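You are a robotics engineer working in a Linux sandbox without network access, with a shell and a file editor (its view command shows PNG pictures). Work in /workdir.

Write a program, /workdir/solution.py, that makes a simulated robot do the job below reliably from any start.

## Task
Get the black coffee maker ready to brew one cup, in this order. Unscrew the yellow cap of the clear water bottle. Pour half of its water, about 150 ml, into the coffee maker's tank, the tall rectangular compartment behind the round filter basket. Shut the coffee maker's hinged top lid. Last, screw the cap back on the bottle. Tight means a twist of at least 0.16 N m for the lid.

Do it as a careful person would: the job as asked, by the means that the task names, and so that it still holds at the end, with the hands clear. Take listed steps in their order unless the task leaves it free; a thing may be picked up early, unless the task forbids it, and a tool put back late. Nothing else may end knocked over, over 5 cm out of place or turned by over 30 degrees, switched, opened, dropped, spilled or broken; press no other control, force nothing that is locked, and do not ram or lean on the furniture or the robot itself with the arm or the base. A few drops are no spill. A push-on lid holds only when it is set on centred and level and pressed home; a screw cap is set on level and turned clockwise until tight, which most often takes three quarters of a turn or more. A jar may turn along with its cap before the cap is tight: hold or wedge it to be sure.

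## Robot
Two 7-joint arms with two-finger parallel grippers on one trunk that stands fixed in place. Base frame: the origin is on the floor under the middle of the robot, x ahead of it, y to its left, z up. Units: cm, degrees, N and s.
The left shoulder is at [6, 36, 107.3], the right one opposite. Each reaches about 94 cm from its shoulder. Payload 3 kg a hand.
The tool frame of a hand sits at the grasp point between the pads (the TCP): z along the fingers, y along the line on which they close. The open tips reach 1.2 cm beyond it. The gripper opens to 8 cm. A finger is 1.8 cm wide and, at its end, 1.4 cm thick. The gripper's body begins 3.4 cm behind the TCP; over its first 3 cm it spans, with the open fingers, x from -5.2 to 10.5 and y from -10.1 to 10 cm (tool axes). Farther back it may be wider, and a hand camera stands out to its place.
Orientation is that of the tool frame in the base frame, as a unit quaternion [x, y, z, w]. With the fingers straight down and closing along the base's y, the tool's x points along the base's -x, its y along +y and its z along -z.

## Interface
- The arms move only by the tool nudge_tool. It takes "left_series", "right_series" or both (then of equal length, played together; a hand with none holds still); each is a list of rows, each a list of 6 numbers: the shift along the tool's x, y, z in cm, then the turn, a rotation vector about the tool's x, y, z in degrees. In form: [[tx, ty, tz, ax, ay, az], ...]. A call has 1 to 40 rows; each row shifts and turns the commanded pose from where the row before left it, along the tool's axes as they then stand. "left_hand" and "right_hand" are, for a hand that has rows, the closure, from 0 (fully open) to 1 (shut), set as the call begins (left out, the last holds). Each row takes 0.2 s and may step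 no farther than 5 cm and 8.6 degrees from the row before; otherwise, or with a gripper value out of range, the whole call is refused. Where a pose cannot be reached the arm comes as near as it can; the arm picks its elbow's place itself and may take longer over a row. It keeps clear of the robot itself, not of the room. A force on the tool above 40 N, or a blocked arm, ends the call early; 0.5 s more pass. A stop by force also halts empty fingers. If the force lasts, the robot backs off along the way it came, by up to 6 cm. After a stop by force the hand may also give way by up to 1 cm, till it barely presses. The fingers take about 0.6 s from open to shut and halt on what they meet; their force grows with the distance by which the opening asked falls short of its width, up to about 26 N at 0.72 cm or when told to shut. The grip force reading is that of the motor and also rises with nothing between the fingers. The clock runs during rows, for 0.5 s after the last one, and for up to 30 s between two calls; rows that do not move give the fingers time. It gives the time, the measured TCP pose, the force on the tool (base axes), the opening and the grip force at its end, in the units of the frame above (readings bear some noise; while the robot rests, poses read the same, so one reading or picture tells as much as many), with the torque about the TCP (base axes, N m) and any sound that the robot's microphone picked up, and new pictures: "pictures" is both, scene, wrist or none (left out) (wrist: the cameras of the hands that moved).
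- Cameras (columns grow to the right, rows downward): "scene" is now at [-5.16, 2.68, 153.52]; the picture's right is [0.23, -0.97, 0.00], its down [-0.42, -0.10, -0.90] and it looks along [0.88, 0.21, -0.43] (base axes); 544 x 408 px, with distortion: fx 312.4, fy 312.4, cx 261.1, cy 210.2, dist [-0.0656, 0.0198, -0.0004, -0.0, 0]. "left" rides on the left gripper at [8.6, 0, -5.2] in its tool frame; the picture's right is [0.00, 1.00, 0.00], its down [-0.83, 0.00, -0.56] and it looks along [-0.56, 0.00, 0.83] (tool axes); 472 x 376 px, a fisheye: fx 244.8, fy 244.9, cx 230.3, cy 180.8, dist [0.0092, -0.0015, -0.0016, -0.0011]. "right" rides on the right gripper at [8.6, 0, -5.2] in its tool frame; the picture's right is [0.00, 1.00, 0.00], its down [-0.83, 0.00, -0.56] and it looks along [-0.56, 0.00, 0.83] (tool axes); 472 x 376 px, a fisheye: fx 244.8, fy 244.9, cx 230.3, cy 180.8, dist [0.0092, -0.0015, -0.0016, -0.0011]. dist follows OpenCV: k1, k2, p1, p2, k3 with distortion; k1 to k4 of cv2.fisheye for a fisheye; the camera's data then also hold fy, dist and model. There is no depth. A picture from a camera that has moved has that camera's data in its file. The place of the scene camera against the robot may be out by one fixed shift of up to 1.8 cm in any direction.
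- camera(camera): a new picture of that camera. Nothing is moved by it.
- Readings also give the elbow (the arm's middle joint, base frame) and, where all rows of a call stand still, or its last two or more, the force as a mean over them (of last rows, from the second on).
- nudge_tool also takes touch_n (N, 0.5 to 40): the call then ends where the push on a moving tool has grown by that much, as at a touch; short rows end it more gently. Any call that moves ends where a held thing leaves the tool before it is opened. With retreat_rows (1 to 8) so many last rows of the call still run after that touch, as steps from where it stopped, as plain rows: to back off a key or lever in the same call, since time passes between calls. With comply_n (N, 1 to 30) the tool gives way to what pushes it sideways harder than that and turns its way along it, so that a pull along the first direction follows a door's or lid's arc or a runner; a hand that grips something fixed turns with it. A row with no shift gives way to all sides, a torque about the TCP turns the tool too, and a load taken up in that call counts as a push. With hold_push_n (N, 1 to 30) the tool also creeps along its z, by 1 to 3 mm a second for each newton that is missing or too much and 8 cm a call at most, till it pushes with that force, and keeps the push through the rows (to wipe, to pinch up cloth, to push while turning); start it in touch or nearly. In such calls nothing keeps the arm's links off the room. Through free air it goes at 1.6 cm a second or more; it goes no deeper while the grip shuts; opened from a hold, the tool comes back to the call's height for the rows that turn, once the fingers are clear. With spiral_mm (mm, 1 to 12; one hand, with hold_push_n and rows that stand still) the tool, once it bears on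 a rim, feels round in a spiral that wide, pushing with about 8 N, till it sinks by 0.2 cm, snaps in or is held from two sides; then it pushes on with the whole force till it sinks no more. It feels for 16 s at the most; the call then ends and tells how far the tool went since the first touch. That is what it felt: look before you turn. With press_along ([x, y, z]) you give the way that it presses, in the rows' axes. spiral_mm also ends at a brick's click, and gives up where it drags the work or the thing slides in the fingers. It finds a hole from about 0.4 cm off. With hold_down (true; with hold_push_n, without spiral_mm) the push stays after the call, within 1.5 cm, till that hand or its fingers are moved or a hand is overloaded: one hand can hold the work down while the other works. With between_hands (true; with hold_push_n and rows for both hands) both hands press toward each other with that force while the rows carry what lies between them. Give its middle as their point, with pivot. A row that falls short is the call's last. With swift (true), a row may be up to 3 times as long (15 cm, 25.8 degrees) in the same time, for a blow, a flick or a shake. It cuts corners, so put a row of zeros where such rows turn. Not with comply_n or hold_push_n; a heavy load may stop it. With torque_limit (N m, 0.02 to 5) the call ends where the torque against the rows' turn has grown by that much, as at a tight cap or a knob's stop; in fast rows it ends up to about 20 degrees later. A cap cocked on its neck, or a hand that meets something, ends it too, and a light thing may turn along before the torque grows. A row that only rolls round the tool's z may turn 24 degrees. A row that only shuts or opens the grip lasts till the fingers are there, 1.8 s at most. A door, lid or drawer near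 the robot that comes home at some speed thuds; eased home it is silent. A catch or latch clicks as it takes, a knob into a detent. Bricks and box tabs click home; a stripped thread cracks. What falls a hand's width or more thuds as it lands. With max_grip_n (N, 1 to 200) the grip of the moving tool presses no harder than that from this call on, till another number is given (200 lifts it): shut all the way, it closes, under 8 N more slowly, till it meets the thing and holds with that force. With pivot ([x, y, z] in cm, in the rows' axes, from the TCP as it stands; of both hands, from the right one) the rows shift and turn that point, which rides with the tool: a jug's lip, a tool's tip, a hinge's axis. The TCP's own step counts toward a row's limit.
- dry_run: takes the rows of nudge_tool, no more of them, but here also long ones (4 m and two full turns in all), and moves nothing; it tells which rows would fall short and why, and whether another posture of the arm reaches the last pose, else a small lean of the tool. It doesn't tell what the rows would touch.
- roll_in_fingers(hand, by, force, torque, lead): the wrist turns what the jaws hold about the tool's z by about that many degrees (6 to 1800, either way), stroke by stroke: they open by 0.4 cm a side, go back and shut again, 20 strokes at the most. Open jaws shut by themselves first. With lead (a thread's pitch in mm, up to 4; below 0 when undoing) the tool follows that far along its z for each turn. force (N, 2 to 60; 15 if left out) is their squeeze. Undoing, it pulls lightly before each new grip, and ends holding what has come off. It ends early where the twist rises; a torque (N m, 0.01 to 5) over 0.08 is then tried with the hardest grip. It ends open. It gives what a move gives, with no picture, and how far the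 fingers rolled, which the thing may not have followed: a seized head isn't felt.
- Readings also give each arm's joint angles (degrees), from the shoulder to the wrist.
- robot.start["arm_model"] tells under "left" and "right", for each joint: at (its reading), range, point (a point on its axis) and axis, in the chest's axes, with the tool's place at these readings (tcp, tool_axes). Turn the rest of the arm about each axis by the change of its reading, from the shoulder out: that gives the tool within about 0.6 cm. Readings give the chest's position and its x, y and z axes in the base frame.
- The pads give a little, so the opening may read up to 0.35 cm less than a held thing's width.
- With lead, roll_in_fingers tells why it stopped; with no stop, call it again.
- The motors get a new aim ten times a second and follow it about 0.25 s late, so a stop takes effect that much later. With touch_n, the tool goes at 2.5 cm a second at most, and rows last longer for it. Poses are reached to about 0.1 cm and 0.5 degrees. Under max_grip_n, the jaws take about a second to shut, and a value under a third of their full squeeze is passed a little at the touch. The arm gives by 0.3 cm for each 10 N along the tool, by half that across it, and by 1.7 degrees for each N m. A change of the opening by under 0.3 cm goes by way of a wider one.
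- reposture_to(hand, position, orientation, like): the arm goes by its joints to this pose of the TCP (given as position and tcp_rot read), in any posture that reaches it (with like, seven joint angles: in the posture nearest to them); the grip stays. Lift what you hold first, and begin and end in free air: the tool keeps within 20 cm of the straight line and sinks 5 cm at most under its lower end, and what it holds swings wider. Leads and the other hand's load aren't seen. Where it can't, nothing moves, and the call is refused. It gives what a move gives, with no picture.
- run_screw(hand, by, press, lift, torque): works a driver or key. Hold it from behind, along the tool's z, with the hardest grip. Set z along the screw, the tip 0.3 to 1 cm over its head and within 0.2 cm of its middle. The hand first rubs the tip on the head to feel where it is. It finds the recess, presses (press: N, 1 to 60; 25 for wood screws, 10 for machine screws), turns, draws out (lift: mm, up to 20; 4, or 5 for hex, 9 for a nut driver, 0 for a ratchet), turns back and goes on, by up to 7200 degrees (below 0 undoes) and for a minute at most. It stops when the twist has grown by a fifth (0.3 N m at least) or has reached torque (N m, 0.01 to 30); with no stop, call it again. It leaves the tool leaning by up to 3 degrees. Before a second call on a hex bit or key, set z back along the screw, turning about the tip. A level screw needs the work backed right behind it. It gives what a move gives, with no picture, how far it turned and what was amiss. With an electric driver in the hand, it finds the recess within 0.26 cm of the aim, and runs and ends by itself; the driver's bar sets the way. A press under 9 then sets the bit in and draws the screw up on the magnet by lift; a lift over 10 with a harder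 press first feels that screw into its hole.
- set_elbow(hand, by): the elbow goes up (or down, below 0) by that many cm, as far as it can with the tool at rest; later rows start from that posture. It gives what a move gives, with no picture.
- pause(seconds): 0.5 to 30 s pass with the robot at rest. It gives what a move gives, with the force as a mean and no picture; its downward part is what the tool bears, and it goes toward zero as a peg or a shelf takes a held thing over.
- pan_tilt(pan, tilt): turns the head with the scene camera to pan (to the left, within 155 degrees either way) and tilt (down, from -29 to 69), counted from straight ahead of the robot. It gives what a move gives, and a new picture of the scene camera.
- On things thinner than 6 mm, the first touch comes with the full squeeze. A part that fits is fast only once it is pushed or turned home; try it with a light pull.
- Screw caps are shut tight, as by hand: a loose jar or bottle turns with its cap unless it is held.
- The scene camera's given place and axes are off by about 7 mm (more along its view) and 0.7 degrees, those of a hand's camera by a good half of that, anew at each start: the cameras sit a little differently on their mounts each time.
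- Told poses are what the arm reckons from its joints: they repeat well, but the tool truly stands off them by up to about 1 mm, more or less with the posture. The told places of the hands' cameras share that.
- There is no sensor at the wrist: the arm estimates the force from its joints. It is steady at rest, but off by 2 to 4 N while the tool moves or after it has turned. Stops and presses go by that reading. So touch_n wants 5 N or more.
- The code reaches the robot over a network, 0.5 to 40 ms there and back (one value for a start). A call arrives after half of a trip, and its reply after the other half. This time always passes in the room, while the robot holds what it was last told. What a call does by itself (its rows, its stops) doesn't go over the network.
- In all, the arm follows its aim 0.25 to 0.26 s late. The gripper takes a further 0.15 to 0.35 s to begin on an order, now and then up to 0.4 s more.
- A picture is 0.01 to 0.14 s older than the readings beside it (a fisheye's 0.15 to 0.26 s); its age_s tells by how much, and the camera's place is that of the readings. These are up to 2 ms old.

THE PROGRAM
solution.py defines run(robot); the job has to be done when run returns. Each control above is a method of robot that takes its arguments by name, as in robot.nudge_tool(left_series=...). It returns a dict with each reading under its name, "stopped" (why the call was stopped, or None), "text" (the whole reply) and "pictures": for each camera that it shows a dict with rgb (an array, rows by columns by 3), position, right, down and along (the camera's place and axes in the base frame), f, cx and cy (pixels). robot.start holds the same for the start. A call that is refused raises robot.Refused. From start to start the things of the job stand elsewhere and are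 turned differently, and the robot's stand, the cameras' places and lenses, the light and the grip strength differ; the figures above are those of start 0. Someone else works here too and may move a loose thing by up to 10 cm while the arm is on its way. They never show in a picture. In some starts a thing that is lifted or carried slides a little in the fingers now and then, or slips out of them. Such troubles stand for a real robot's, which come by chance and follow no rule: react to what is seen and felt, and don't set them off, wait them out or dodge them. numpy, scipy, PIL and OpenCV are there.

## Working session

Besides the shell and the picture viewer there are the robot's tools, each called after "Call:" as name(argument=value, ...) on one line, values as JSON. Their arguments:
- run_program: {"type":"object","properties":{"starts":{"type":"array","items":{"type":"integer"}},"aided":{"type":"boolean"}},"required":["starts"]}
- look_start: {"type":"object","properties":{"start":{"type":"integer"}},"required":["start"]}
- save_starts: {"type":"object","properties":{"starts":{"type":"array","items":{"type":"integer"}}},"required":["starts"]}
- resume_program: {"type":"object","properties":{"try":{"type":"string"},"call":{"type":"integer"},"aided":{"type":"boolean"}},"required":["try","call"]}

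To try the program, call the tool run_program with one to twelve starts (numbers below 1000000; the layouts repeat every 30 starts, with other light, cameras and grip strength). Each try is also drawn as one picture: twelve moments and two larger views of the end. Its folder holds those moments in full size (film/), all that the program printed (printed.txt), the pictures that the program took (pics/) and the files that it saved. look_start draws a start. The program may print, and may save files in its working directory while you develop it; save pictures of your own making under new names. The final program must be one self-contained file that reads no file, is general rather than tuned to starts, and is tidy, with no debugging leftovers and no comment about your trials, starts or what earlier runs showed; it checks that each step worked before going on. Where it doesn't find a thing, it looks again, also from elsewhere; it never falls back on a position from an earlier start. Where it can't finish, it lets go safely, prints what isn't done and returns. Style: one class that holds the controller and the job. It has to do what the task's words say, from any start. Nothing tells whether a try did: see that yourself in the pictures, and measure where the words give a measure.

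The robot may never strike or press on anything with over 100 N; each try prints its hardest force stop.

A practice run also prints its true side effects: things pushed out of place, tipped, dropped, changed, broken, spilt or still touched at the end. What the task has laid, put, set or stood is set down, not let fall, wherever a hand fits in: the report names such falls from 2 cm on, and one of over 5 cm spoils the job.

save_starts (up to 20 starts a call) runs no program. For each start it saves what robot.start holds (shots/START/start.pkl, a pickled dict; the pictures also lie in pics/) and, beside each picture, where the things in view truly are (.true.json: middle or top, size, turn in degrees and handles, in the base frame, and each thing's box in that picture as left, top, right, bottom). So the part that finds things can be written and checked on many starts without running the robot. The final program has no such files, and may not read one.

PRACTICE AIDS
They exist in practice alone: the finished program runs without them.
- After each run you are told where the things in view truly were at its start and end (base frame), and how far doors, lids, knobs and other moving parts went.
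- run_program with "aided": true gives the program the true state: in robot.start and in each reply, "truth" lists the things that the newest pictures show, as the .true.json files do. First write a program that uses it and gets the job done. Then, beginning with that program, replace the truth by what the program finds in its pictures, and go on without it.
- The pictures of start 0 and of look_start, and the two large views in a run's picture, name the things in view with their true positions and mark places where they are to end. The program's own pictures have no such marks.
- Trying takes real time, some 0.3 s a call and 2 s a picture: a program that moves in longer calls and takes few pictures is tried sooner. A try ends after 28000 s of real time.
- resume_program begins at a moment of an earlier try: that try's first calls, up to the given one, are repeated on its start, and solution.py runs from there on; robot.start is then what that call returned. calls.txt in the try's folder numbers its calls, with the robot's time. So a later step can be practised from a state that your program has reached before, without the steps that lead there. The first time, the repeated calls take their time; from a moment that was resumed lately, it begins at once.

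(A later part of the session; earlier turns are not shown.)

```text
41 go err 0.13 0.08 t 177.1 left [55.18, -9.9, 119.09] F [-1.2, 2.1, 1.4] T [-0.23, -0.3, 0.09] gap 7.96 0.1 q [37.3, 14.3, 6.7, 84.9, -1.9, 70.8, -52.9] stop None
   # 42 end  | water bottle [57.2, -12.1, 102.7] tilt 10 yaw 89.0 inhand [ 0.74 -0.01  0.83] | lid [56.1, -10.7, 112.9] tilt 10 yaw 164.0 top -0.0 {}
42 go err 0.07 0.16 t 182.0 left [36.05, 25.0, 135.95] F [1.8, -1.0, 1.1] T [0.24, 0.14, -0.16] gap 7.96 0.2 q [36.6, -35.8, -9.3, 108.5, -5.6, 106.8, 27.3] stop None
   # 43 end  | water bottle [83.8, -26.6, 102.7] tilt 1 yaw 77.0 inhand [1.1  0.02 0.89] | lid [83.9, -26.4, 113.1] tilt 1 yaw 151.0 top -0.0 {}
43 go err 0.08 0.16 t 186.5 right [83.5, -27.21, 103.94] F [1.0, 0.5, -3.1] T [0.21, 0.07, 0.74] gap 6.14 44.0 q [-21.5, 39.5, 23.0, 87.3, 83.8, 55.8, -123.6] stop None
   # 44 end  | water bottle [83.8, -26.6, 102.1] tilt 1 yaw 77.0 inhand [1.03 0.01 0.88] | lid [83.9, -26.5, 112.4] tilt 1 yaw 151.0 top -0.0 {'stopped': "stopped in row 9 (right hand): the force on the tool changed by as much as was asked; the commanded pose now lies on the row's line, as far along as the tool got", 'stopped in row 9 (right hand)': "the force on the tool changed by as much as was asked; the commanded pose now lies on the row's line, as far along as the tool got"}
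44 go err 0.88 0.32 t 188.8 right [83.48, -27.21, 103.27] F [1.0, 0.2, 0.6] T [-0.01, -0.03, 0.01] gap 6.14 43.7 q [-21.6, 40.1, 23.1, 87.3, 84.1, 55.8, -124.4] stop stopped in row 9 (right hand): the force on the tool changed by as much as was asked; the commanded pose now lies on the row's line, as far along as the tool got
   # 45 end  | water bottle [83.8, -26.7, 102.0] tilt 0 yaw 77.0 inhand [ 1.15 -0.04  0.81] | lid [83.8, -26.7, 112.4] tilt 0 yaw 151.0 top -0.0 {}
45 still t 190.4 right [83.48, -27.21, 103.27] F [0.6, 0.3, 0.4] T [0.01, 0.0, -0.11] gap 7.99 0.1 q [-21.6, 40.1, 23.1, 87.3, 84.1, 55.8, -124.4] stop None
   # 46 end  | water bottle [83.8, -26.7, 102.0] tilt 0 yaw 77.0 | lid [83.8, -26.7, 112.4] tilt 0 yaw 151.0 top -0.0 {}
46 go err 0.07 0.00 t 192.1 right [79.33, -34.99, 104.87] F [1.5, 0.6, 0.4] T [-0.03, -0.06, -0.08] gap 7.99 0.1 q [-29.3, 33.2, 21.3, 95.5, 82.8, 63.7, -125.5] stop None
   # 47 end  | water bottle [83.8, -26.7, 102.0] tilt 0 yaw 77.0 | lid [83.8, -26.7, 112.4] tilt 0 yaw 151.0 top -0.0 {}
47 go err 0.04 0.51 t 193.9 right [77.0, -39.35, 123.66] F [2.1, 0.6, 0.2] T [-0.25, -0.07, -0.31] gap 7.99 0.1 q [-21.4, 20.0, 11.2, 77.5, 40.8, 72.7, -82.0] stop None

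start 5: the program ran to its end; ended at 228 s after 53 calls; force stops 1, the hardest at 46 N; side effects: none; picture: runs/008_start5/film.png
truly, at the start (base frame, cm): water bottle middle [58.1, -30.3, 102.0], turned 168.0 degrees; coffee maker middle [70.9, 2.0, 106.6], turned -90.0 degrees; coffee maker lid middle [71.1, 11.7, 130.0], turned to 100.0 degrees (shut 0.0, open 100.0); lid middle [58.1, -30.3, 112.4], turned 168.0 degrees
truly, at the end (base frame, cm): water bottle middle [56.0, -26.6, 102.0], turned 168.0 degrees; coffee maker middle [70.9, 2.0, 106.6], turned -90.0 degrees; coffee maker lid middle [71.1, 2.0, 122.7], turned to -0.0 degrees (shut 0.0, open 100.0)
truly, parts that move: coffee maker lid turns from 0 (shut) to 100 (open) degrees: 100 at the start, -0 to 100 on the way, -0 at the end; coffee maker switch turns from 0 (shut) to 16 (open) degrees: 0 at the start, 0 to 0 on the way, 0 at the end
102.3] tilt 13 yaw 176.0 inhand [2.04 0.31 1.07] | lid [54.1, -6.3, 92.0] tilt 0 yaw -71.0 top -0.0 {'stops so far': '1, the hardest at 46 N'}
48 go err 0.28 0.38 t 219.2 left [36.21, 25.1, 136.16] F [-1.6, -2.9, 1.5] T [0.35, -0.03, -0.03] gap 7.99 0.1 q [45.4, -36.3, -14.4, 107.6, -8.6, 107.8, 30.9] stop None
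   # 49 end  | water bottle [57.9, -29.7, 102.2] tilt 19 yaw 168.0 inhand [2.07 0.32 1.15] | lid [54.1, -6.3, 92.0] tilt 0 yaw -71.0 top -0.0 {'stops so far': '1, the hardest at 46 N'}
49 go err 0.48 1.33 t 221.7 right [57.82, -30.58, 104.42] F [5.9, 1.9, 15.5] T [-0.04, 0.06, 0.18] gap 6.5 42.1 q [-13.1, -0.2, -0.3, 141.1, 96.0, 73.6, -139.7] stop None
   # 50 end  | water bottle [57.9, -29.7, 102.2] tilt 18 yaw 168.0 inhand [2.09 0.3  1.14] | lid [54.1, -6.3, 92.0] tilt 0 yaw -71.0 top -0.0 {'stopped': "stopped in row 3 (right hand): the force on the tool changed by as much as was asked; the commanded pose now lies on the row's line, as far along as the tool got", 'stops so far': '1, the hardest at 46 N', 'stopped in row 3 (right hand)': "the force on the tool changed by as much as was asked; the commanded pose now lies on the row's line, as far along as the tool got"}
50 go err 2.00 0.63 t 222.9 right [57.82, -30.53, 104.45] F [-2.5, 0.3, -0.1] T [0.34, -0.05, -0.12] gap 6.5 41.6 q [-12.9, -0.6, -0.2, 141.1, 95.7, 72.9, -139.5] stop stopped in row 3 (right hand): the force on the tool changed by as much as was asked; the commanded pose now lies on the row's line, as far along as the tool got
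   # 51 end  | water bottle [57.5, -29.0, 102.3] tilt 14 yaw 168.0 inhand [1.93 1.   1.54] | lid [54.1, -6.3, 92.0] tilt 0 yaw -71.0 top -0.0 {'stops so far': '1, the hardest at 46 N'}
51 still t 224.9 right [57.82, -30.54, 104.45] F [-1.9, -0.2, -1.1] T [0.21, -0.11, -0.05] gap 7.99 0.0 q [-12.9, -0.6, -0.2, 141.2, 95.7, 72.9, -139.5] stop None
   # 52 end  | water bottle [56.0, -26.6, 102.0] tilt 0 yaw 168.0 | lid [54.1, -6.3, 92.0] tilt 0 yaw -71.0 top -0.0 {'stops so far': '1, the hardest at 46 N'}
52 go err 0.07 0.73 t 226.6 right [53.57, -38.38, 105.89] F [-3.0, -0.1, -1.5] T [0.32, -0.12, -0.28] gap 7.99 0.1 q [-19.2, -4.7, -7.1, 143.6, 84.8, 80.6, -138.3] stop None
   # 53 end  | water bottle [56.0, -26.6, 102.0] tilt 0 yaw 168.0 top -0.0 {'stops so far': '1, the hardest at 46 N'}
53 go err 0.08 0.06 t 228.4 right [51.23, -42.71, 124.85] F [-2.3, -0.2, 1.7] T [0.11, -0.04, -0.01] gap 7.99 0.1 q [-23.0, -23.7, -2.1, 125.1, 45.1, 79.1, -95.2] stop None

start 8: the program ran to its end; ended at 170 s after 47 calls; force stops 0; side effects: water bottle/cap on the floor; picture: runs/008_start8/film.png
truly, at the start (base frame, cm): water bottle middle [60.8, -21.9, 102.0], turned 44.0 degrees; coffee maker middle [70.9, 7.0, 106.6], turned -90.0 degrees; coffee maker lid middle [71.1, 16.7, 130.0], turned to 100.0 degrees (shut 0.0, open 100.0); lid middle [60.8, -21.9, 112.4], turned 44.0 degrees
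truly, at the end (base frame, cm): water bottle middle [60.8, -21.8, 102.0], turned 44.0 degrees; coffee maker middle [70.9, 7.0, 106.6], turned -90.0 degrees; coffee maker lid middle [71.1, 7.0, 122.7], turned to -0.0 degrees (shut 0.0, open 100.0)
truly, parts that move: coffee maker lid turns from 0 (shut) to 100 (open) degrees: 100 at the start, -0 to 100 on the way, -0 at the end; coffee maker switch turns from 0 (shut) to 16 (open) degrees: 0 at the start, 0 to 0 on the way, 0 at the end
 t 156.4 left [55.64, -10.86, 114.5] F [-0.2, -0.4, -0.6] T [-0.09, 0.04, -0.13] gap 7.99 0.1 q [55.0, 16.8, -13.6, 88.4, 4.5, 65.5, -12.8] stop None
   # 41 screw  | water bottle [57.1, -12.2, 102.7] tilt 9 yaw 50.0 inhand [0.89 0.05 0.53] top -0.0 {}
41 go err 0.09 0.00 t 157.5 left [54.92, -10.28, 119.4] F [0.7, 1.4, 0.1] T [-0.31, 0.06, 0.0] gap 7.99 0.1 q [54.7, 15.0, -13.3, 83.8, 3.7, 71.8, -12.3] stop None
   # 42 end  | water bottle [57.2, -12.2, 102.7] tilt 9 yaw 50.0 inhand [ 0.87 -0.04  0.57] top -0.0 {}
42 go err 0.10 0.38 t 161.2 left [36.06, 24.97, 136.07] F [5.2, 1.5, -2.8] T [-0.22, 0.65, -0.22] gap 7.99 0.1 q [53.9, -38.4, -18.4, 108.1, -12.0, 108.1, 35.5] stop None
   # 43 end  | water bottle [60.8, -21.9, 102.2] tilt 1 yaw 44.0 inhand [ 1.67 -0.05  0.66] top -0.0 {}
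43 go err 0.05 0.34 t 163.5 right [60.63, -22.22, 103.96] F [-0.5, 2.2, 2.5] T [-0.48, 0.23, -0.14] gap 6.34 34.2 q [-15.4, 5.8, 12.7, 133.8, 96.3, 69.9, -139.1] stop None
   # 44 end  | water bottle [60.8, -21.9, 102.1] tilt 0 yaw 44.0 inhand [ 1.66 -0.03  0.63] top -0.0 {'stopped': "stopped in row 4 (right hand): the force on the tool changed by as much as was asked; the commanded pose now lies on the row's line, as far along as the tool got", 'stopped in row 4 (right hand)': "the force on the tool changed by as much as was asked; the commanded pose now lies on the row's line, as far along as the tool got"}
44 go err 1.39 0.34 t 164.9 right [60.66, -22.2, 103.84] F [-1.7, -0.4, -0.8] T [0.09, 0.14, -0.15] gap 6.34 33.8 q [-15.3, 5.9, 12.7, 133.8, 96.3, 69.8, -139.3] stop stopped in row 4 (right hand): the force on the tool changed by as much as was asked; the commanded pose now lies on the row's line, as far along as the tool got
   # 45 end  | water bottle [60.8, -21.8, 102.0] tilt 0 yaw 44.0 inhand [1.74 0.01 0.75] top -0.0 {}
45 still t 166.6 right [60.66, -22.21, 103.84] F [-2.4, -0.9, -2.1] T [0.27, 0.05, -0.21] gap 7.99 0.0 q [-15.3, 5.9, 12.7, 133.8, 96.3, 69.8, -139.3] stop None
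   # 46 end  | water bottle [60.8, -21.8, 102.0] tilt 0 yaw 44.0 top -0.0 {}
46 go err 0.10 0.49 t 168.3 right [57.58, -30.45, 105.48] F [-1.4, 0.7, -1.2] T [0.13, 0.17, -0.25] gap 7.99 0.0 q [-21.2, 1.1, 6.5, 137.1, 87.2, 78.2, -137.4] stop None
   # 47 end  | water bottle [60.8, -21.8, 102.0] tilt 0 yaw 44.0 top -0.0 {}
47 go err 0.16 0.48 t 170.2 right [55.89, -35.25, 124.28] F [-1.0, 0.4, -2.3] T [0.18, -0.15, -0.05] gap 7.99 0.0 q [-23.3, -17.0, 7.6, 119.3, 48.2, 78.7, -95.8] stop None

start 10: the program ran to its end; ended at 190 s after 47 calls; force stops 0; side effects: none; picture: runs/008_start10/film.png
truly, at the start (base frame, cm): water bottle middle [86.3, -16.4, 102.0], turned -108.0 degrees; coffee maker middle [65.9, 7.0, 106.6], turned -90.0 degrees; coffee maker lid middle [66.1, 16.7, 130.0], turned to 100.0 degrees (shut 0.0, open 100.0)
truly, at the end (base frame, cm): water bottle middle [86.3, -16.3, 102.0], turned -108.0 degrees; coffee maker middle [65.9, 7.0, 106.6], turned -90.0 degrees; coffee maker lid middle [66.1, 7.0, 122.7], turned to -0.0 degrees (shut 0.0, open 100.0); lid middle [86.3, -16.3, 112.4], turned -29.0 degrees; coffee maker plug middle [86.0, -7.0, 93.5], turned -89.0 degrees; coffee maker cord middle [79.8, -3.8, 93.1]
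truly, parts that move: coffee maker lid turns from 0 (shut) to 100 (open) degrees: 100 at the start, -0 to 100 on the way, -0 at the end; coffee maker switch turns from 0 (shut) to 16 (open) degrees: 0 at the start, 0 to 0 on the way, 0 at the end
err 0.10 0.00 t 172.4 left [50.31, -10.15, 119.13] F [-1.5, 1.4, -1.5] T [-0.07, -0.29, -0.11] gap 7.94 0.1 q [34.7, 7.7, 12.4, 94.0, -2.0, 68.2, -50.1] stop None
   # 42 end  | water bottle [52.2, -12.3, 102.8] tilt 10 yaw -102.0 inhand [0.81 0.01 0.55] | lid [51.1, -11.0, 113.0] tilt 10 yaw -22.0 top -0.0 {}
42 go err 0.15 0.53 t 177.3 left [35.86, 24.99, 135.95] F [1.5, -2.3, -2.6] T [0.09, 0.29, 0.06] gap 7.94 0.1 q [29.3, -35.5, -5.3, 108.8, -2.8, 106.5, 24.2] stop None
   # 43 end  | water bottle [86.3, -16.4, 103.1] tilt 0 yaw -108.0 inhand [0.8  0.   0.54] | lid [86.3, -16.4, 113.4] tilt 0 yaw -29.0 top -0.0 {}
43 go err 0.05 0.10 t 182.4 right [86.16, -16.77, 103.98] F [-1.6, 1.6, -1.4] T [0.1, 0.3, -0.68] gap 6.35 24.6 q [-13.0, 48.5, 25.4, 73.9, 76.8, 53.6, -117.1] stop None
   # 44 end  | water bottle [86.3, -16.4, 102.1] tilt 0 yaw -108.0 inhand [0.74 0.03 0.49] | lid [86.4, -16.4, 112.4] tilt 0 yaw -29.0 top -0.0 {'stopped': "stopped in row 11 (right hand): the force on the tool changed by as much as was asked; the commanded pose now lies on the row's line, as far along as the tool got", 'stopped in row 11 (right hand)': "the force on the tool changed by as much as was asked; the commanded pose now lies on the row's line, as far along as the tool got"}
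44 go err 0.49 0.10 t 185.1 right [86.2, -16.74, 102.92] F [1.4, 1.4, 0.9] T [-0.37, 0.19, 0.06] gap 6.35 24.6 q [-12.9, 49.4, 25.4, 73.7, 76.9, 53.4, -117.9] stop stopped in row 11 (right hand): the force on the tool changed by as much as was asked; the commanded pose now lies on the row's line, as far along as the tool got
   # 45 end  | water bottle [86.3, -16.3, 102.0] tilt 0 yaw -108.0 inhand [0.82 0.07 0.6 ] | lid [86.3, -16.3, 112.4] tilt 0 yaw -29.0 top -0.0 {}
45 still t 186.8 right [86.21, -16.74, 102.91] F [1.3, 1.1, 0.6] T [-0.17, 0.13, 0.07] gap 7.99 0.0 q [-12.9, 49.4, 25.4, 73.7, 76.9, 53.4, -117.9] stop None
   # 46 end  | water bottle [86.3, -16.3, 102.0] tilt 0 yaw -108.0 | lid [86.3, -16.3, 112.4] tilt 0 yaw -29.0 top -0.0 {}
46 go err 0.04 0.30 t 188.5 right [82.97, -25.0, 104.49] F [0.2, 1.4, 0.3] T [-0.33, 0.19, 0.03] gap 7.99 0.0 q [-21.9, 41.7, 24.9, 83.9, 77.0, 60.6, -120.4] stop None
   # 47 end  | water bottle [86.3, -16.3, 102.0] tilt 0 yaw -108.0 | lid [86.3, -16.3, 112.4] tilt 0 yaw -29.0 top -0.0 {}
47 go err 0.11 0.18 t 190.2 right [81.2, -29.51, 123.45] F [0.8, 1.1, 1.4] T [-0.48, 0.28, 0.16] gap 7.99 0.0 q [-12.1, 29.9, 11.6, 63.7, 37.9, 73.8, -78.0] stop None

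start 13: the program ran to its end; ended at 202 s after 47 calls; force stops 0; side effects: none; picture: runs/008_start13/film.png
truly, at the start (base frame, cm): water bottle middle [80.5, -13.7, 102.0], turned -68.0 degrees; coffee maker middle [70.9, 7.0, 106.6], turned -90.0 degrees; coffee maker lid middle [71.1, 16.7, 130.0], turned to 100.0 degrees (shut 0.0, open 100.0)
truly, at the end (base frame, cm): water bottle middle [80.4, -13.6, 102.0], turned -63.0 degrees; coffee maker middle [70.9, 7.0, 106.6], turned -90.0 degrees; coffee maker lid middle [71.1, 7.0, 122.7], turned to -0.0 degrees (shut 0.0, open 100.0); lid middle [80.4, -13.6, 112.4], turned -176.0 degrees; coffee maker plug middle [91.0, -7.0, 93.5], turned -89.0 degrees; coffee maker cord middle [84.8, -3.8, 93.1]; coffee pot middle [65.4, 5.0, 102.7], turned -125.0 degrees
truly, parts that move: coffee maker lid turns from 0 (shut) to 100 (open) degrees: 100 at the start, -0 to 100 on the way, -0 at the end; coffee maker switch turns from 0 (shut) to 16 (open) degrees: 0 at the start, 0 to 0 on the way, 0 at the end
 185.5 left [55.1, -10.05, 119.36] F [-0.2, 1.3, -0.9] T [-0.23, 0.13, -0.18] gap 8.0 0.2 q [35.0, 14.7, 9.6, 84.0, -3.0, 71.7, -47.5] stop None
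   # 42 end  | water bottle [57.2, -12.1, 102.7] tilt 10 yaw -60.0 inhand [ 0.93 -0.07  0.52] | lid [55.9, -10.8, 112.9] tilt 10 yaw -173.0 top -0.0 {}
42 go err 0.22 0.43 t 190.4 left [36.13, 25.18, 135.98] F [0.3, -0.3, 1.9] T [0.01, 0.01, -0.02] gap 8.0 0.0 q [33.6, -35.4, -8.0, 108.4, -4.5, 106.7, 25.7] stop None
   # 43 end  | water bottle [80.6, -13.7, 102.9] tilt 0 yaw -63.0 inhand [ 0.98 -0.02  0.54] | lid [80.6, -13.7, 113.3] tilt 0 yaw -176.0 top -0.0 {}
43 go err 0.13 0.26 t 194.8 right [80.47, -14.04, 103.96] F [-1.0, 1.9, 0.7] T [-0.56, 0.24, -0.18] gap 6.14 26.1 q [-15.5, 40.0, 28.1, 88.4, 81.7, 53.9, -124.0] stop None
   # 44 end  | water bottle [80.5, -13.6, 102.1] tilt 0 yaw -63.0 inhand [ 0.88 -0.04  0.55] | lid [80.5, -13.6, 112.4] tilt 0 yaw -176.0 top -0.0 {'stopped': "stopped in row 10 (right hand): the force on the tool changed by as much as was asked; the commanded pose now lies on the row's line, as far along as the tool got", 'stopped in row 10 (right hand)': "the force on the tool changed by as much as was asked; the commanded pose now lies on the row's line, as far along as the tool got"}
44 go err 0.58 0.20 t 197.4 right [80.34, -13.96, 103.06] F [-0.1, 0.2, -2.5] T [0.22, 0.12, -0.06] gap 6.14 25.7 q [-15.5, 40.6, 28.2, 88.6, 81.9, 53.7, -124.7] stop stopped in row 10 (right hand): the force on the tool changed by as much as was asked; the commanded pose now lies on the row's line, as far along as the tool got
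   # 45 end  | water bottle [80.4, -13.6, 102.0] tilt 0 yaw -63.0 inhand [0.99 0.05 0.55] | lid [80.4, -13.6, 112.4] tilt 0 yaw -176.0 top -0.0 {}
45 still t 198.9 right [80.34, -13.97, 103.07] F [-1.2, 1.7, -3.2] T [0.33, 0.05, -0.28] gap 7.96 0.0 q [-15.4, 40.6, 28.1, 88.6, 81.8, 53.8, -124.1] stop None
   # 46 end  | water bottle [80.4, -13.6, 102.0] tilt 0 yaw -63.0 | lid [80.4, -13.6, 112.4] tilt 0 yaw -176.0 top -0.0 {}
46 go err 0.03 0.00 t 200.7 right [77.58, -22.37, 104.62] F [0.5, -0.5, -2.8] T [0.04, 0.04, 0.02] gap 7.96 0.0 q [-23.7, 33.7, 26.5, 96.6, 80.7, 61.8, -125.1] stop None
   # 47 end  | water bottle [80.4, -13.6, 102.0] tilt 0 yaw -63.0 | lid [80.4, -13.6, 112.4] tilt 0 yaw -176.0 top -0.0 {}
47 go err 0.06 0.23 t 202.4 right [76.02, -27.12, 123.51] F [2.1, -0.5, -3.0] T [0.4, 0.05, 0.01] gap 7.96 0.1 q [-16.1, 18.8, 16.7, 80.2, 39.8, 70.7, -82.5] stop None

start 14: the program ran to its end; ended at 206 s after 47 calls; force stops 0; side effects: none; picture: runs/008_start14/film.png
truly, at the start (base frame, cm): water bottle middle [75.9, -9.1, 102.0], turned -84.0 degrees; coffee maker middle [65.9, 12.0, 106.6], turned -90.0 degrees; coffee maker lid middle [66.1, 21.7, 130.0], turned to 100.0 degrees (shut 0.0, open 100.0)
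truly, at the end (base frame, cm): water bottle middle [76.0, -9.0, 102.0], turned -88.0 degrees; coffee maker middle [65.9, 12.0, 106.6], turned -90.0 degrees; coffee maker lid middle [66.1, 12.0, 122.7], turned to -0.0 degrees (shut 0.0, open 100.0); lid middle [76.0, -9.0, 112.4], turned 180.0 degrees; coffee maker plug middle [86.0, -2.0, 93.5], turned -89.0 degrees; coffee maker cord middle [79.8, 1.2, 93.1]; coffee pot middle [60.4, 10.0, 102.7], turned -125.0 degrees
truly, parts that move: coffee maker lid turns from 0 (shut) to 100 (open) degrees: 100 at the start, -0 to 100 on the way, -0 at the end; coffee maker switch turns from 0 (shut) to 16 (open) degrees: 0 at the start, 0 to 0 on the way, 0 at the end
{}
41 go err 0.09 0.00 t 189.9 left [50.02, -5.33, 119.08] F [1.4, -0.9, 0.1] T [0.13, 0.18, 0.02] gap 7.96 0.0 q [33.0, 0.9, 10.2, 102.5, 0.1, 66.3, -43.0] stop None
   # 42 end  | water bottle [52.1, -7.3, 102.8] tilt 9 yaw -89.0 inhand [ 0.8  -0.05  0.52] | lid [50.8, -6.2, 113.0] tilt 9 yaw 179.0 top -0.0 {}
42 go err 0.18 0.26 t 194.3 left [35.96, 25.07, 135.84] F [1.3, 0.0, -3.0] T [0.0, 0.16, 0.07] gap 7.96 0.0 q [25.2, -35.4, -3.0, 109.0, -1.7, 106.2, 22.1] stop None
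   # 43 end  | water bottle [75.9, -9.2, 103.2] tilt 1 yaw -88.0 inhand [ 0.74 -0.03  0.46] | lid [75.8, -9.3, 113.5] tilt 1 yaw 179.0 top -0.0 {}
43 go err 0.09 0.16 t 198.6 right [75.79, -9.51, 104.01] F [-1.6, -1.7, -1.4] T [0.12, -0.07, -0.05] gap 6.17 30.3 q [-13.1, 34.8, 28.0, 96.0, 84.7, 55.3, -127.3] stop None
   # 44 end  | water bottle [75.9, -9.1, 102.1] tilt 1 yaw -88.0 inhand [ 0.76 -0.02  0.53] | lid [75.8, -9.2, 112.4] tilt 1 yaw 180.0 top -0.0 {'stopped': "stopped in row 11 (right hand): the force on the tool changed by as much as was asked; the commanded pose now lies on the row's line, as far along as the tool got", 'stopped in row 11 (right hand)': "the force on the tool changed by as much as was asked; the commanded pose now lies on the row's line, as far along as the tool got"}
44 go err 0.50 0.11 t 201.3 right [75.79, -9.47, 102.94] F [-0.1, 1.3, 0.6] T [-0.12, 0.05, 0.08] gap 6.17 30.6 q [-12.9, 35.8, 27.9, 95.9, 84.8, 55.1, -128.2] stop stopped in row 11 (right hand): the force on the tool changed by as much as was asked; the commanded pose now lies on the row's line, as far along as the tool got
   # 45 end  | water bottle [76.0, -9.0, 102.0] tilt 0 yaw -88.0 inhand [ 0.83 -0.09  0.66] | lid [76.0, -9.0, 112.4] tilt 0 yaw 180.0 top -0.0 {}
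45 still t 203.0 right [75.79, -9.47, 102.93] F [0.1, 0.9, 0.8] T [-0.02, 0.13, 0.08] gap 7.96 0.1 q [-12.9, 35.8, 27.9, 95.9, 84.8, 55.1, -128.2] stop None
   # 46 end  | water bottle [76.0, -9.0, 102.0] tilt 0 yaw -88.0 | lid [76.0, -9.0, 112.4] tilt 0 yaw 180.0 top -0.0 {}
46 go err 0.09 0.36 t 204.7 right [73.61, -18.08, 104.45] F [0.7, 1.4, 0.5] T [0.12, 0.13, 0.04] gap 7.96 0.2 q [-20.8, 29.0, 25.8, 103.4, 83.0, 63.5, -128.6] stop None
   # 47 end  | water bottle [76.0, -9.0, 102.0] tilt 0 yaw -88.0 | lid [76.0, -9.0, 112.4] tilt 0 yaw 180.0 top -0.0 {}
47 go err 0.08 0.30 t 206.4 right [72.53, -22.84, 123.43] F [1.0, 1.5, -0.3] T [-0.19, 0.36, 0.33] gap 7.96 0.0 q [-14.7, 13.4, 18.0, 87.5, 41.4, 70.2, -84.7] stop None

start 15: the program ran to its end; ended at 211 s after 53 calls; force stops 1, the hardest at 44 N; side effects: water bottle/cap on the floor; picture: runs/008_start15/film.png
truly, at the start (base frame, cm): water bottle middle [84.0, -27.7, 102.0], turned 131.0 degrees; coffee maker middle [75.9, 7.0, 106.6], turned -90.0 degrees; coffee maker lid middle [76.1, 16.7, 130.0], turned to 100.0 degrees (shut 0.0, open 100.0)
truly, at the end (base frame, cm): water bottle middle [83.5, -28.2, 102.0], turned 137.0 degrees; coffee maker middle [75.9, 7.0, 106.6], turned -90.0 degrees; coffee maker lid middle [76.1, 7.0, 122.7], turned to -0.0 degrees (shut 0.0, open 100.0); coffee pot middle [70.4, 5.0, 102.7], turned -125.0 degrees; coffee maker switch middle [62.8, 6.9, 93.6], turned to 0.0 degrees (shut 0.0, open 16.0); coffee maker cord middle [89.8, -3.8, 93.1]
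truly, parts that move: coffee maker lid turns from 0 (shut) to 100 (open) degrees: 100 at the start, -0 to 100 on the way, -0 at the end; coffee maker switch turns from 0 (shut) to 16 (open) degrees: 0 at the start, 0 to 0 on the way, 0 at the end
 go err 0.09 0.28 t 197.7 left [61.54, -14.97, 118.09] F [-0.6, 0.6, -1.7] T [-0.12, -0.24, -0.07] gap 8.01 0.0 q [33.4, 37.4, 17.4, 51.5, -12.4, 83.7, -204.1] stop None
   # 48 end  | water bottle [65.3, -17.7, 102.8] tilt 9 yaw 144.0 inhand [1.25 0.19 0.93] top -0.0 {'stops so far': '1, the hardest at 44 N'}
48 go err 47.15 84.17 t 200.2 left [58.81, -12.9, 119.67] F [-1.9, -0.5, -0.3] T [0.09, -0.21, 0.06] gap 8.01 0.0 q [4.6, 68.0, 106.9, 58.0, -81.6, 108.4, -208.6] stop None
   # 49 end  | water bottle [84.2, -27.3, 102.6] tilt 7 yaw 137.0 inhand [1.2  0.16 1.02] top -0.0 {'stops so far': '1, the hardest at 44 N'}
49 go err 0.12 0.32 t 204.1 right [83.96, -28.08, 103.95] F [3.3, 3.0, -7.0] T [0.21, -0.12, 0.39] gap 6.16 39.0 q [-19.2, 39.5, 19.0, 86.2, 85.8, 57.7, -123.3] stop None
   # 50 end  | water bottle [84.2, -27.3, 102.2] tilt 6 yaw 137.0 inhand [1.21 0.16 1.01] top -0.0 {'stopped': "stopped in row 7 (right hand): the force on the tool changed by as much as was asked; the commanded pose now lies on the row's line, as far along as the tool got", 'stops so far': '1, the hardest at 44 N', 'stopped in row 7 (right hand)': "the force on the tool changed by as much as was asked; the commanded pose now lies on the row's line, as far along as the tool got"}
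50 go err 0.99 0.28 t 206.1 right [83.96, -28.07, 103.56] F [-1.7, -0.9, -2.1] T [0.08, -0.23, -0.02] gap 6.16 39.3 q [-19.2, 40.0, 19.0, 86.1, 85.8, 57.7, -123.7] stop stopped in row 7 (right hand): the force on the tool changed by as much as was asked; the commanded pose now lies on the row's line, as far along as the tool got
   # 51 end  | water bottle [83.6, -28.0, 102.1] tilt 1 yaw 137.0 inhand [1.45 0.35 0.18] top -0.0 {'stops so far': '1, the hardest at 44 N'}
51 still t 207.7 right [83.94, -28.11, 103.56] F [-1.4, -0.7, -1.1] T [-0.05, -0.07, -0.12] gap 7.95 0.1 q [-19.2, 40.0, 19.0, 86.1, 85.8, 57.8, -123.8] stop None
   # 52 end  | water bottle [83.5, -28.2, 102.0] tilt 0 yaw 137.0 top -0.0 {'stops so far': '1, the hardest at 44 N'}
52 go err 0.05 0.10 t 209.4 right [79.69, -35.94, 105.09] F [-1.3, -1.1, -1.1] T [-0.06, -0.01, -0.22] gap 7.95 0.1 q [-26.7, 33.1, 17.1, 94.4, 84.3, 65.6, -125.0] stop None
   # 53 end  | water bottle [83.5, -28.2, 102.0] tilt 0 yaw 137.0 top -0.0 {'stops so far': '1, the hardest at 44 N'}
53 go err 0.20 0.43 t 211.2 right [77.25, -40.03, 123.97] F [-1.6, 0.0, -1.3] T [-0.17, -0.37, -0.14] gap 7.95 0.1 q [-18.6, 20.0, 7.1, 76.9, 42.1, 72.8, -82.4] stop None

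start 18: the program ran to its end; ended at 170 s after 47 calls; force stops 0; side effects: none; picture: runs/008_start18/film.png
truly, at the start (base frame, cm): water bottle middle [58.7, -8.0, 102.0], turned 163.0 degrees; coffee maker middle [70.9, 12.0, 106.6], turned -90.0 degrees; coffee maker lid middle [71.1, 21.7, 130.0], turned to 100.0 degrees (shut 0.0, open 100.0); lid middle [58.7, -8.0, 112.4], turned 163.0 degrees
truly, at the end (base frame, cm): water bottle middle [58.9, -6.9, 102.0], turned 158.0 degrees; coffee maker middle [70.9, 12.0, 106.6], turned -90.0 degrees; coffee maker lid middle [71.1, 12.0, 122.7], turned to -0.0 degrees (shut 0.0, open 100.0); lid middle [56.7, 0.3, 92.0], turned -159.0 degrees; coffee pot middle [65.4, 10.0, 102.7], turned -125.0 degrees
truly, parts that move: coffee maker lid turns from 0 (shut) to 100 (open) degrees: 100 at the start, -0 to 100 on the way, -0 at the end; coffee maker switch turns from 0 (shut) to 16 (open) degrees: 0 at the start, 0 to 0 on the way, 0 at the end
}
41 go err 0.05 0.16 t 155.8 left [54.92, -5.15, 119.31] F [1.5, 0.5, 1.6] T [-0.12, -0.01, 0.03] gap 7.96 0.0 q [43.9, 7.8, -4.2, 93.4, 0.7, 69.0, -11.2] stop None
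   # 42 end  | water bottle [57.2, -7.1, 102.7] tilt 9 yaw 150.0 inhand [ 0.83 -0.03  0.74] | lid [56.7, 0.3, 92.0] tilt 180 yaw -159.0 top -0.0 {}
42 go err 0.26 0.50 t 159.3 left [36.0, 25.09, 135.76] F [1.5, -0.8, -1.5] T [0.11, 0.1, 0.07] gap 7.96 0.1 q [40.9, -36.8, -11.8, 109.2, -7.2, 106.4, 29.4] stop None
   # 43 end  | water bottle [58.7, -7.8, 103.0] tilt 5 yaw 158.0 inhand [ 0.89 -0.01  0.68] | lid [56.7, 0.3, 92.0] tilt 180 yaw -159.0 top -0.0 {}
43 go err 0.06 0.10 t 162.2 right [58.63, -8.31, 103.99] F [0.1, -2.2, -3.4] T [-0.05, 0.02, 0.05] gap 6.16 29.6 q [-9.9, 10.6, 22.6, 128.1, 95.3, 66.6, -138.1] stop None
   # 44 end  | water bottle [58.7, -7.9, 102.2] tilt 5 yaw 158.0 inhand [0.89 0.   0.67] | lid [56.7, 0.3, 92.0] tilt 180 yaw -159.0 top -0.0 {'stopped': "stopped in row 8 (right hand): the force on the tool changed by as much as was asked; the commanded pose now lies on the row's line, as far along as the tool got", 'stopped in row 8 (right hand)': "the force on the tool changed by as much as was asked; the commanded pose now lies on the row's line, as far along as the tool got"}
44 go err 0.67 0.00 t 164.4 right [58.64, -8.4, 103.19] F [1.8, -0.1, 0.0] T [-0.03, -0.11, 0.14] gap 6.16 30.2 q [-9.8, 11.6, 22.5, 128.1, 95.3, 66.5, -139.0] stop stopped in row 8 (right hand): the force on the tool changed by as much as was asked; the commanded pose now lies on the row's line, as far along as the tool got
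   # 45 end  | water bottle [58.9, -6.9, 102.0] tilt 0 yaw 158.0 inhand [ 0.91 -0.07  1.7 ] | lid [56.7, 0.3, 92.0] tilt 180 yaw -159.0 top -0.0 {}
45 still t 166.2 right [58.64, -8.4, 103.19] F [2.4, 0.0, 0.0] T [0.03, -0.14, 0.22] gap 7.96 0.1 q [-9.8, 11.6, 22.5, 128.1, 95.3, 66.5, -139.0] stop None
   # 46 end  | water bottle [58.9, -6.9, 102.0] tilt 0 yaw 158.0 | lid [56.7, 0.3, 92.0] tilt 180 yaw -159.0 top -0.0 {}
46 go err 0.10 0.16 t 167.9 right [57.56, -17.13, 104.8] F [-0.1, -1.3, -1.9] T [0.25, 0.1, -0.18] gap 7.96 0.0 q [-16.0, 6.3, 17.0, 132.2, 88.0, 75.9, -137.4] stop None
   # 47 end  | water bottle [58.9, -6.9, 102.0] tilt 0 yaw 158.0 | lid [56.7, 0.3, 92.0] tilt 180 yaw -159.0 top -0.0 {}
47 go err 0.14 0.46 t 169.7 right [56.82, -22.17, 123.58] F [-0.6, -0.8, 0.0] T [0.08, 0.15, -0.3] gap 7.96 0.0 q [-17.3, -13.4, 16.4, 116.4, 50.1, 76.7, -96.2] stop None

start 19: the program ran to its end; ended at 208 s after 47 calls; force stops 0; side effects: water bottle/cap on the floor; picture: runs/008_start19/film.png
truly, at the start (base frame, cm): water bottle middle [84.6, -9.6, 102.0], turned -86.0 degrees; coffee maker middle [70.9, 12.0, 106.6], turned -90.0 degrees; coffee maker lid middle [71.1, 21.7, 130.0], turned to 100.0 degrees (shut 0.0, open 100.0)
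truly, at the end (base frame, cm): water bottle middle [85.5, -6.6, 102.0], turned -93.0 degrees; coffee maker middle [70.9, 12.0, 106.6], turned -90.0 degrees; coffee maker lid middle [71.1, 12.0, 122.7], turned to -0.0 degrees (shut 0.0, open 100.0); coffee maker plug middle [91.0, -2.1, 93.5], turned -89.0 degrees; coffee maker cord middle [84.8, 1.2, 93.1]; coffee pot middle [65.4, 9.9, 102.7], turned -125.0 degrees
truly, parts that move: coffee maker lid turns from 0 (shut) to 100 (open) degrees: 100 at the start, -0 to 100 on the way, -0 at the end; coffee maker switch turns from 0 (shut) to 16 (open) degrees: 0 at the start, 0 to 0 on the way, 0 at the end
0 {}
40 still t 189.4 left [55.44, -6.14, 113.99] F [-3.7, 1.5, -1.7] T [-0.09, -0.29, 0.1] gap 7.99 0.0 q [34.6, 10.2, 6.5, 98.0, -2.0, 62.1, -89.7] stop None
   # 41 screw  | water bottle [57.0, -7.1, 102.9] tilt 14 yaw -89.0 inhand [0.68 0.03 0.73] top -0.0 {}
41 go err 0.04 0.00 t 190.5 left [54.75, -5.56, 118.94] F [-3.5, 1.6, -2.6] T [-0.05, -0.34, 0.3] gap 7.99 0.1 q [34.3, 8.0, 6.8, 93.6, -1.8, 68.5, -89.9] stop None
   # 42 end  | water bottle [57.0, -7.1, 102.9] tilt 14 yaw -89.0 inhand [0.66 0.03 0.76] top -0.0 {}
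42 go err 0.12 0.16 t 196.0 left [35.96, 24.94, 135.9] F [0.1, -0.3, 0.5] T [0.07, 0.08, -0.33] gap 7.99 0.0 q [31.5, -35.5, -6.5, 108.8, -3.8, 106.5, 25.2] stop None
   # 43 end  | water bottle [84.6, -9.4, 103.2] tilt 16 yaw -92.0 inhand [ 0.76 -0.02  0.75] top -0.0 {}
43 go err 0.10 0.18 t 200.7 right [84.41, -9.97, 104.08] F [0.4, 0.7, -4.1] T [0.1, 0.17, 0.02] gap 6.17 35.7 q [-12.0, 50.3, 32.1, 73.7, 71.7, 50.4, -116.0] stop None
   # 44 end  | water bottle [84.6, -9.4, 102.3] tilt 16 yaw -92.0 inhand [0.69 0.02 0.72] top -0.0 {'stopped': "stopped in row 11 (right hand): the force on the tool changed by as much as was asked; the commanded pose now lies on the row's line, as far along as the tool got", 'stopped in row 11 (right hand)': "the force on the tool changed by as much as was asked; the commanded pose now lies on the row's line, as far along as the tool got"}
44 go err 0.62 0.10 t 203.4 right [84.45, -9.97, 103.11] F [0.5, 1.1, -0.9] T [0.0, -0.12, 0.09] gap 6.17 35.7 q [-12.0, 51.2, 32.2, 73.5, 71.8, 50.3, -116.8] stop stopped in row 11 (right hand): the force on the tool changed by as much as was asked; the commanded pose now lies on the row's line, as far along as the tool got
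   # 45 end  | water bottle [85.5, -6.6, 102.0] tilt 0 yaw -93.0 inhand [ 0.47 -0.05  3.67] top -0.0 {}
45 still t 204.9 right [84.45, -9.97, 103.11] F [0.6, 1.3, -0.5] T [0.01, -0.08, 0.09] gap 7.97 0.1 q [-12.0, 51.2, 32.2, 73.5, 71.8, 50.3, -116.8] stop None
   # 46 end  | water bottle [85.5, -6.6, 102.0] tilt 0 yaw -93.0 top -0.0 {}
46 go err 0.04 0.28 t 206.6 right [81.91, -18.5, 104.71] F [-0.5, -0.1, -1.7] T [0.24, -0.01, -0.35] gap 7.97 0.0 q [-21.8, 43.5, 32.1, 83.8, 72.5, 57.3, -119.5] stop None
   # 47 end  | water bottle [85.5, -6.6, 102.0] tilt 0 yaw -93.0 top -0.0 {}
47 go err 0.09 0.51 t 208.4 right [80.58, -23.1, 123.6] F [-1.4, -1.0, -0.3] T [0.12, -0.2, -0.21] gap 7.97 0.0 q [-11.1, 31.0, 17.9, 62.8, 33.9, 73.1, -76.3] stop None
```

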